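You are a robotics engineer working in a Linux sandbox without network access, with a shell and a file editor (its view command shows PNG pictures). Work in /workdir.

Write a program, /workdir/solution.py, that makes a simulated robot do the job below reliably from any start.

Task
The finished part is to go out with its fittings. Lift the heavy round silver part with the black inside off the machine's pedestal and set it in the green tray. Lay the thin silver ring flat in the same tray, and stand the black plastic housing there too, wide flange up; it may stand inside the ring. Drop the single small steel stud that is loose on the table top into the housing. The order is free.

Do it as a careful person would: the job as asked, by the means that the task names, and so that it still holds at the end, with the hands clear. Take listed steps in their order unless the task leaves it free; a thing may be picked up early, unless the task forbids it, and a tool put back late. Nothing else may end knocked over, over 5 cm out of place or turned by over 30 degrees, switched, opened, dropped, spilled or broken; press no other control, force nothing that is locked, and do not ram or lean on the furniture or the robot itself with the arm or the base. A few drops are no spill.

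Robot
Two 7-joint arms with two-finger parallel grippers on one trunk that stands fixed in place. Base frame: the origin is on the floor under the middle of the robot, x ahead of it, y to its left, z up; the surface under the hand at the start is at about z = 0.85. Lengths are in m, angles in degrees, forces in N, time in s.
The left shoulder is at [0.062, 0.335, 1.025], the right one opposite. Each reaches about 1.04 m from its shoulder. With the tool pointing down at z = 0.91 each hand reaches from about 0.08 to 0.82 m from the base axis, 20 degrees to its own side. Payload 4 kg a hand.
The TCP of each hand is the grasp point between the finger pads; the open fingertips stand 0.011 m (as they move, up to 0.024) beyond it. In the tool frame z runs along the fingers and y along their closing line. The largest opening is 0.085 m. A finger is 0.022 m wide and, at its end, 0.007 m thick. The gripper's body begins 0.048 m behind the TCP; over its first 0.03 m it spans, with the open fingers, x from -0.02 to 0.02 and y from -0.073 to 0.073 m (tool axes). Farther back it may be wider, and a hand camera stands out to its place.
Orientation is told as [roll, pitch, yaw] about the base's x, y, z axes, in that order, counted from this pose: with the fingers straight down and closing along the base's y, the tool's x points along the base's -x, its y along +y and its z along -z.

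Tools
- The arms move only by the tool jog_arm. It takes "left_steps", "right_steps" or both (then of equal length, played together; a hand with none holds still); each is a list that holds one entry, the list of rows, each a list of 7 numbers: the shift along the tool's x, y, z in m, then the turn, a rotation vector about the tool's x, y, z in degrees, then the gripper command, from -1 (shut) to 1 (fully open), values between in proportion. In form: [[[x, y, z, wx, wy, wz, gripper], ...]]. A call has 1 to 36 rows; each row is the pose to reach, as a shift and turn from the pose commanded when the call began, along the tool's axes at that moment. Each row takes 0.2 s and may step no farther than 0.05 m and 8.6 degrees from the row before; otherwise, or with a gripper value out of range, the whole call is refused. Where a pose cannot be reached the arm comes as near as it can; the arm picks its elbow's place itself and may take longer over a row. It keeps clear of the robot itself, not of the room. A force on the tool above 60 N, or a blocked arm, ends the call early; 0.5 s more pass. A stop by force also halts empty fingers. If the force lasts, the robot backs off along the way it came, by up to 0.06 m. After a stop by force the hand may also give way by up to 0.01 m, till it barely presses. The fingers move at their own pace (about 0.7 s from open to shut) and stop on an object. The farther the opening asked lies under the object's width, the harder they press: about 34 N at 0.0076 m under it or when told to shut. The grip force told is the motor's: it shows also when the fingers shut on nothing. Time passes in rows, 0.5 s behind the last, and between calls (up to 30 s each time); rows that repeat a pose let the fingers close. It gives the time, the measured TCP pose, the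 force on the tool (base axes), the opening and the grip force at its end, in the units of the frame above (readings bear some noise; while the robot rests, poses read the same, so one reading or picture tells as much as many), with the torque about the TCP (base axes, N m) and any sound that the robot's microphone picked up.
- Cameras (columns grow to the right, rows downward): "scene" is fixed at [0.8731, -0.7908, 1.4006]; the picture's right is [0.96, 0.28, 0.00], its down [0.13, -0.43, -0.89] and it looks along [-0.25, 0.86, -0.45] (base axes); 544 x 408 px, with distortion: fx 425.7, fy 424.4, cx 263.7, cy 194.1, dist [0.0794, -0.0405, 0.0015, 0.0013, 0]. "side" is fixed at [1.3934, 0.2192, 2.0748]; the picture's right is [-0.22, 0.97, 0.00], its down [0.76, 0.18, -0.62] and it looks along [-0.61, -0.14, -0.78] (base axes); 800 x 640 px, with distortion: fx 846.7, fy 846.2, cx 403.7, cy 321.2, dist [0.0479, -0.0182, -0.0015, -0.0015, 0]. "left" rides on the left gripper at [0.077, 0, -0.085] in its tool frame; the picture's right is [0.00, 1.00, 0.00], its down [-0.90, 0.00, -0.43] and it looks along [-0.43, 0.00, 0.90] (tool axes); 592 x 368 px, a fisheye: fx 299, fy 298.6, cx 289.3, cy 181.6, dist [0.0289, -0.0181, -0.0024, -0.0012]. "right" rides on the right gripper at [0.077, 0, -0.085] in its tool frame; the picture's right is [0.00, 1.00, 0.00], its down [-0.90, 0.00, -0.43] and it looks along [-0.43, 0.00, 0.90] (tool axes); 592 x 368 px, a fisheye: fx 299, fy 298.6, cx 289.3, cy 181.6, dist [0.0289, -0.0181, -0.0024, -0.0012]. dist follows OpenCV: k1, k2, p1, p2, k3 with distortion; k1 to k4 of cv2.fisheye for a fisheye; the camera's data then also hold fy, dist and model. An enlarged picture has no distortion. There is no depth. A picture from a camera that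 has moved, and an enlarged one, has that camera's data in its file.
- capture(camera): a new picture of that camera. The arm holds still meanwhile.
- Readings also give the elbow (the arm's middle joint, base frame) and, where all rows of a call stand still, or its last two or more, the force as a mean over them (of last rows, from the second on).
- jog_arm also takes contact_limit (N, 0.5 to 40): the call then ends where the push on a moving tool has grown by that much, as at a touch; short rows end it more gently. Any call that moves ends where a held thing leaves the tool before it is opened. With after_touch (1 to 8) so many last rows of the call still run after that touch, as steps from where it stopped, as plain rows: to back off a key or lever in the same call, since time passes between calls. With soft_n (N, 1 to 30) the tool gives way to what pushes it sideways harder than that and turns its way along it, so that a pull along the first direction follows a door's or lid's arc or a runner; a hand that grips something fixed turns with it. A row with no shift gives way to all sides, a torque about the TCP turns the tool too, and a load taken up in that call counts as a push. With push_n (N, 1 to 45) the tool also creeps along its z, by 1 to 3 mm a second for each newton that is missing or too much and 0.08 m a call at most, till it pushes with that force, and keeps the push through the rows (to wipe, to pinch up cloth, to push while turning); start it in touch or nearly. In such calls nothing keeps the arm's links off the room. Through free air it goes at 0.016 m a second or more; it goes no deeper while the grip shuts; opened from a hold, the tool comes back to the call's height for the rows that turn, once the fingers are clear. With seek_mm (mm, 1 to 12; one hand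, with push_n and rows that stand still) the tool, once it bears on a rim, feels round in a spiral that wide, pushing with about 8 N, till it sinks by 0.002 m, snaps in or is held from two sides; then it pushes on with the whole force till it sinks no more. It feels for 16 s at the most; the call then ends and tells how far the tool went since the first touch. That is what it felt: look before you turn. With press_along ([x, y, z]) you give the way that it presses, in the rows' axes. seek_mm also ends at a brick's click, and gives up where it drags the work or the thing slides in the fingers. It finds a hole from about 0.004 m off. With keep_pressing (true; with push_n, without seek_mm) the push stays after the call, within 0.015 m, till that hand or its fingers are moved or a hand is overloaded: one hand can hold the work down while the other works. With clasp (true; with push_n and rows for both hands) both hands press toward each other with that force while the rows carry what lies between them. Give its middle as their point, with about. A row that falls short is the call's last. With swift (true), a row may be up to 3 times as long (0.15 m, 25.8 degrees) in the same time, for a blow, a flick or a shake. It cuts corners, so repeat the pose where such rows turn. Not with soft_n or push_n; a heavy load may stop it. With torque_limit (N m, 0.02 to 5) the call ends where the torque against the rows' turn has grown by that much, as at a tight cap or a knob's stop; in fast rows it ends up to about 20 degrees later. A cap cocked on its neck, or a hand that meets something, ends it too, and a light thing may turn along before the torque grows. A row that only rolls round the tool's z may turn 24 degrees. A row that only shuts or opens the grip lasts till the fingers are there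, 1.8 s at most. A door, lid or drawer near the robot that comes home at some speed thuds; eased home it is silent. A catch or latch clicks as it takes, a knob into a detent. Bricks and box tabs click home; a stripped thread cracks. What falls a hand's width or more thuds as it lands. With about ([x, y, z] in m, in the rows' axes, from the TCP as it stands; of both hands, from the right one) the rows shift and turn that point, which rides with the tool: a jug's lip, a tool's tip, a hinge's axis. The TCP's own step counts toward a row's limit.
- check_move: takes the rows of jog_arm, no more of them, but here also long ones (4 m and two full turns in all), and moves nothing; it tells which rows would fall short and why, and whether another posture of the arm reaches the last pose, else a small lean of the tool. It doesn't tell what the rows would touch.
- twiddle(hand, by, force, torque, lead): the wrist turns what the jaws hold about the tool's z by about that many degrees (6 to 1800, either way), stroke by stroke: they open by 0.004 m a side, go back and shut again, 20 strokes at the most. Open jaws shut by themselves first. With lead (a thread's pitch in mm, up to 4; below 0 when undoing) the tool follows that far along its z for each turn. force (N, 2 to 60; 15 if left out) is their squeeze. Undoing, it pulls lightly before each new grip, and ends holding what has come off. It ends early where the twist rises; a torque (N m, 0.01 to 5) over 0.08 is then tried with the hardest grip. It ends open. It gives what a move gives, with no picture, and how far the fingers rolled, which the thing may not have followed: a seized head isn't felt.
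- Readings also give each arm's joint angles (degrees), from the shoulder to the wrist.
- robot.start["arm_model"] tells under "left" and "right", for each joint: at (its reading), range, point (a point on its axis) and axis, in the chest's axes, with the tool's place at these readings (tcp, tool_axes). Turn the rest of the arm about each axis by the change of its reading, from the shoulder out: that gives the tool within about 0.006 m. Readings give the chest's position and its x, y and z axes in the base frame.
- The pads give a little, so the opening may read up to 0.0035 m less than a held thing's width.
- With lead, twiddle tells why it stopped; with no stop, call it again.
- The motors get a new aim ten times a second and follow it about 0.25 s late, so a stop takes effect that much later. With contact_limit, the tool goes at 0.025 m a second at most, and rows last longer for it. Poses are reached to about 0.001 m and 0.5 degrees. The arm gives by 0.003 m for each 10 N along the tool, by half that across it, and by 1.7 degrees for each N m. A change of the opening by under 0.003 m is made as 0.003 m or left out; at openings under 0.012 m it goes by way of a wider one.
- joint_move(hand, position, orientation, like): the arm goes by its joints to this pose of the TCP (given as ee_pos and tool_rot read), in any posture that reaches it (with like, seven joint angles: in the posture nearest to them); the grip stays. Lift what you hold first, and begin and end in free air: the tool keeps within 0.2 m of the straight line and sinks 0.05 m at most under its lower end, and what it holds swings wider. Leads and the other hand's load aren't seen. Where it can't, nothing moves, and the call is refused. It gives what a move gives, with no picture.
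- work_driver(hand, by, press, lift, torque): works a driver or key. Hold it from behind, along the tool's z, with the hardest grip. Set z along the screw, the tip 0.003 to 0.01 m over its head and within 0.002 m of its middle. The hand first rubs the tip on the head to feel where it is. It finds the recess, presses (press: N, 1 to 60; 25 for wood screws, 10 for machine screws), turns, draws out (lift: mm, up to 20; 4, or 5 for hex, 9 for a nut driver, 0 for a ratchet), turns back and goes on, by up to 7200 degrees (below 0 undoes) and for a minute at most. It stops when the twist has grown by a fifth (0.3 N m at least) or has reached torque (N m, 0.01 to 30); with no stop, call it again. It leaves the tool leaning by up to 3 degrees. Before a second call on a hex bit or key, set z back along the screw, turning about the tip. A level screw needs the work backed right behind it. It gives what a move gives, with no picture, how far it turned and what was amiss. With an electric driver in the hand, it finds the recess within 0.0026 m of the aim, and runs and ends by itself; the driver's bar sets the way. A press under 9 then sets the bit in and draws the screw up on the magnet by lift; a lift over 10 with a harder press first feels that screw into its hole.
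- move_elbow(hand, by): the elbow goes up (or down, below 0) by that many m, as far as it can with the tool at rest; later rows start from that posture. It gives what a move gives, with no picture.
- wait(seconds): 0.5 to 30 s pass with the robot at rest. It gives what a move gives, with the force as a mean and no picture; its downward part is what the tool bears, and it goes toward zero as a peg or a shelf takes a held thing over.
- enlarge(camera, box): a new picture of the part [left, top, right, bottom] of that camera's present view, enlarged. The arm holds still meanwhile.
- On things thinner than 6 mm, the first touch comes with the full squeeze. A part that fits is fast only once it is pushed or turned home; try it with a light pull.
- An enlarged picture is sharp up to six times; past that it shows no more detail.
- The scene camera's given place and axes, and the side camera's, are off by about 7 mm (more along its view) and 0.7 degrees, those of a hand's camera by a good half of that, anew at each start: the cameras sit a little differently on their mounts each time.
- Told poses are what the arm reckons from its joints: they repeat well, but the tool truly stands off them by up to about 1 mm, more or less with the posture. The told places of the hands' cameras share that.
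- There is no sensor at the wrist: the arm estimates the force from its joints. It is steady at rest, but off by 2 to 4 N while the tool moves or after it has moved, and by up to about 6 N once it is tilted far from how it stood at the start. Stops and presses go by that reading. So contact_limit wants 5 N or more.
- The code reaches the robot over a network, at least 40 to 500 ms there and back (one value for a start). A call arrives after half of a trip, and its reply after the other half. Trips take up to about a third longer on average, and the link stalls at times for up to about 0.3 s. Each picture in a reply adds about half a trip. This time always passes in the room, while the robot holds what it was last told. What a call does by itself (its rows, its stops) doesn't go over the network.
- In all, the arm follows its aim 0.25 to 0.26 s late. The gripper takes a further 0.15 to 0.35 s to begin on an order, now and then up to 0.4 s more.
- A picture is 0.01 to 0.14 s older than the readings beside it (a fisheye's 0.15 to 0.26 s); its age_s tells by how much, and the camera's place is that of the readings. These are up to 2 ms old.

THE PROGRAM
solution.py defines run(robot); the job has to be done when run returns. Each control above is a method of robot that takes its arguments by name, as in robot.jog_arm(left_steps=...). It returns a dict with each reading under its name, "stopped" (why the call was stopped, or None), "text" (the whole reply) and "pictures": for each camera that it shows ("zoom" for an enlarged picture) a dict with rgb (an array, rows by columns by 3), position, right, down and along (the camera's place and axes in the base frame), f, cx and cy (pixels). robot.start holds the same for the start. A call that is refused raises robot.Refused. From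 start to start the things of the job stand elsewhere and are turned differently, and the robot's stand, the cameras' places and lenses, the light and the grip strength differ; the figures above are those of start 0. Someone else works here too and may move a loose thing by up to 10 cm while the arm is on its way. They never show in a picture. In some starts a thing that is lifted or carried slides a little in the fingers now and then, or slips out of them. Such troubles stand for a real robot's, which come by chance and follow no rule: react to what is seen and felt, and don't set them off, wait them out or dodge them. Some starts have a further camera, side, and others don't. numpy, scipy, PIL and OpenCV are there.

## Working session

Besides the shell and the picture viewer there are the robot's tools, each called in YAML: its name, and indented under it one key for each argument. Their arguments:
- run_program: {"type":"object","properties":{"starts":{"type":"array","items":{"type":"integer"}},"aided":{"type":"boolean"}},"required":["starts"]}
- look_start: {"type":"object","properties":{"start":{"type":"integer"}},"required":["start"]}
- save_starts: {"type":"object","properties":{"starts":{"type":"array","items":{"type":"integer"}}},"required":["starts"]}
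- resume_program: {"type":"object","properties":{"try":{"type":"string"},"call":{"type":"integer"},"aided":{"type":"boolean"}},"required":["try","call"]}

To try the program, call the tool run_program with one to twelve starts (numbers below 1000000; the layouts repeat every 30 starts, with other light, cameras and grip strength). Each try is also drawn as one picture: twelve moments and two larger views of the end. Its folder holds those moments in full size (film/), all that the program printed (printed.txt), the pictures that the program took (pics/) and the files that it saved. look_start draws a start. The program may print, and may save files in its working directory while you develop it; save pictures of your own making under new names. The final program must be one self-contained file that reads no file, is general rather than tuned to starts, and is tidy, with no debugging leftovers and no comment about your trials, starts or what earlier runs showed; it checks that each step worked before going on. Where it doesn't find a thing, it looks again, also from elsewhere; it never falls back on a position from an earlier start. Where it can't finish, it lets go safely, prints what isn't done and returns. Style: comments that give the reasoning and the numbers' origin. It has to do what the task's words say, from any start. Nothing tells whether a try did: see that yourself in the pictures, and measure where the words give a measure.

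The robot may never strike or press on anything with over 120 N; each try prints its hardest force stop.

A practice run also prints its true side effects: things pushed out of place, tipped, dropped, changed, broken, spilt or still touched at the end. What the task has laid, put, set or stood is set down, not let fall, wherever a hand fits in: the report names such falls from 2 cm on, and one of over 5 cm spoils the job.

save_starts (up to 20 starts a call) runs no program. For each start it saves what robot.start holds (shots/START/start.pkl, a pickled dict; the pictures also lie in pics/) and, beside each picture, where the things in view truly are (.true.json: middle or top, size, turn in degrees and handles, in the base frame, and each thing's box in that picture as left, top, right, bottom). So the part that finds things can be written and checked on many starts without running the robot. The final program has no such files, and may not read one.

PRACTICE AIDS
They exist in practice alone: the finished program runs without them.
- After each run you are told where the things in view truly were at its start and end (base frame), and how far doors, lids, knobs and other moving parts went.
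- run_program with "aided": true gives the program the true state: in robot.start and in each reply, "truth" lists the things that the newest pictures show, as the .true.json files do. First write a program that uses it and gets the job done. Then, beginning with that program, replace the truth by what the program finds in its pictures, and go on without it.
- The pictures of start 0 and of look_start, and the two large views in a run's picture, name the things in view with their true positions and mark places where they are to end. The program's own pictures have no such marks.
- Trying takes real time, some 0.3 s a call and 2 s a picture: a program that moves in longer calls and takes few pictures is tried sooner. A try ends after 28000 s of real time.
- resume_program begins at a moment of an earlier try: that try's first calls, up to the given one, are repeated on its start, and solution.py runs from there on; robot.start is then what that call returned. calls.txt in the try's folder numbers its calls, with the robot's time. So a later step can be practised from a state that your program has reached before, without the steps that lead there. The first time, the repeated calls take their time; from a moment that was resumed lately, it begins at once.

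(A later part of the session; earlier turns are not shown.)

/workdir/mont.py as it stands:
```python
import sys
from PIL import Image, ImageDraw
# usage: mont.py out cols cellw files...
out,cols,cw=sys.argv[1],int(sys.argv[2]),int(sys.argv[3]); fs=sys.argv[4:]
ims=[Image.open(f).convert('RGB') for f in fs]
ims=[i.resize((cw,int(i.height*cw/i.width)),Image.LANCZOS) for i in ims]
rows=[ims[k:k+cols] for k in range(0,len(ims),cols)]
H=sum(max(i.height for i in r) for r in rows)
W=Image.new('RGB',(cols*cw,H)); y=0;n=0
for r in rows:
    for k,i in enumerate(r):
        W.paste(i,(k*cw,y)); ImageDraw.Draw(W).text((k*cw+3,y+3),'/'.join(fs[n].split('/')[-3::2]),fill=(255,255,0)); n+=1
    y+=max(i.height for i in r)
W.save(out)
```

View /workdir/m.png

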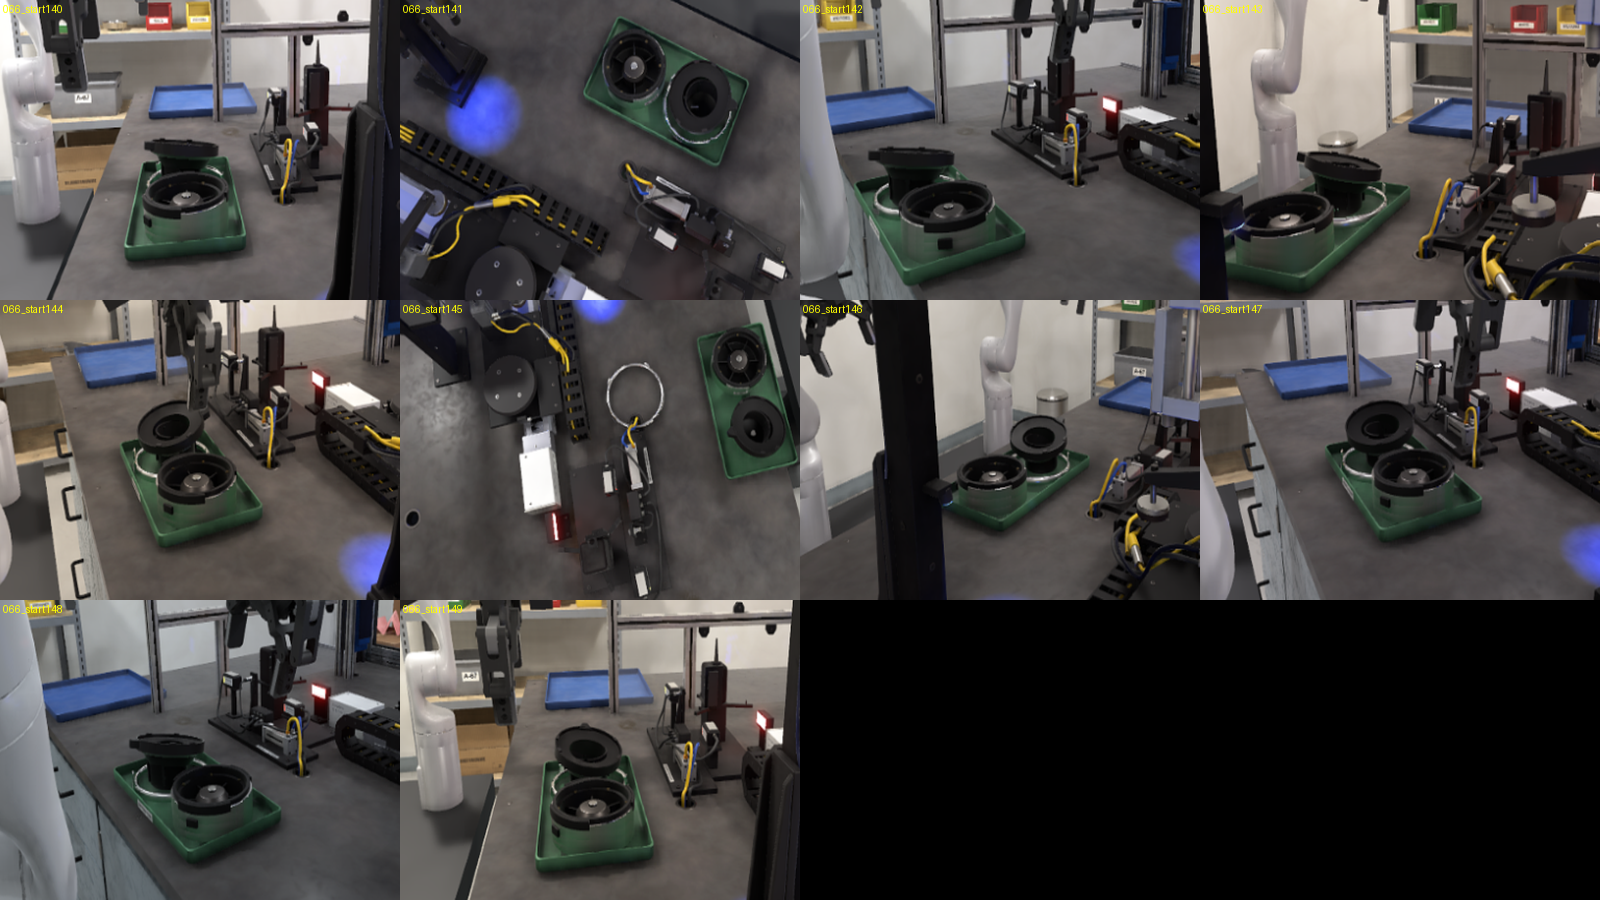

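```bash
cd /workdir && awk '$1>=283 && $1<=325 {printf "%s:%s:%s ",$1,$2,$4} END{print ""}' runs/066_start149/calls.txt; python3 mont.py m.png 3 420 runs/066_start149/pics/{326,354}_zoom.png runs/062_start130/pics/353_zoom.png; cmp solution.py runs/066_start149/solution.py && echo same; python3 -m py_compile solution.py && grep -cE "open\(|truth|_p\(|pickle" solution.py
```

```text
283:424.1:wait 284:424.3:capture 285:424.5:enlarge 286:427.0:move_elbow 287:428.2:wait 288:428.3:capture 289:430.0:jog_arm 290:431.3:jog_arm 291:434.9:jog_arm 292:436.6:jog_arm 293:437.9:jog_arm 294:438.7:jog_arm 295:439.5:jog_arm 296:440.5:jog_arm 297:442.4:jog_arm 298:443.4:jog_arm 299:444.6:jog_arm 300:445.6:jog_arm 301:446.9:jog_arm 302:450.7:jog_arm 303:453.6:jog_arm 304:455.4:jog_arm 305:456.8:jog_arm 306:458.0:wait 307:458.1:capture 308:458.7:enlarge 309:459.8:jog_arm 310:461.0:wait 311:461.1:capture 312:461.4:enlarge 313:463.9:move_elbow 314:465.0:wait 315:465.1:capture 316:466.9:jog_arm 317:468.1:jog_arm 318:471.9:jog_arm 319:473.7:jog_arm 320:475.0:jog_arm 321:475.8:jog_arm 322:476.7:jog_arm 323:478.5:jog_arm 324:479.8:jog_arm 325:480.8:jog_arm 
same
0
```

View /workdir/m.png

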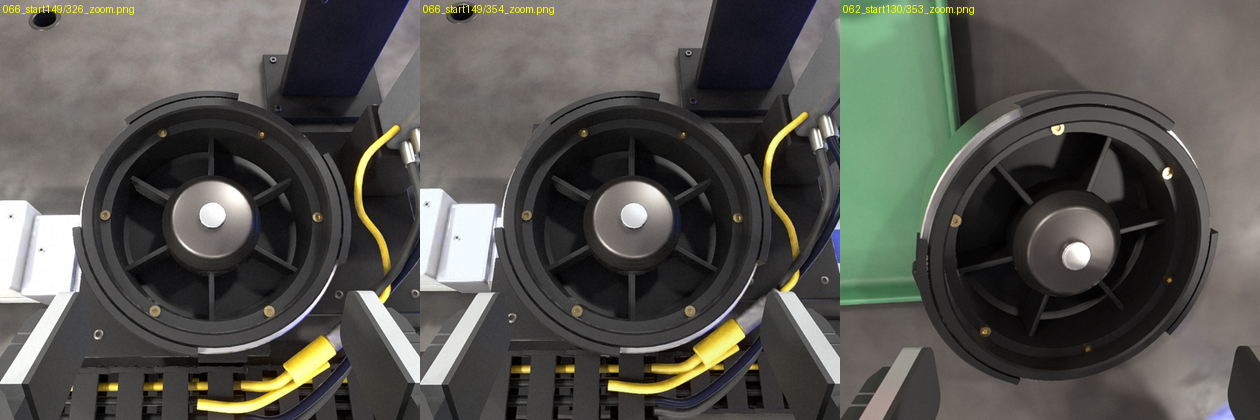

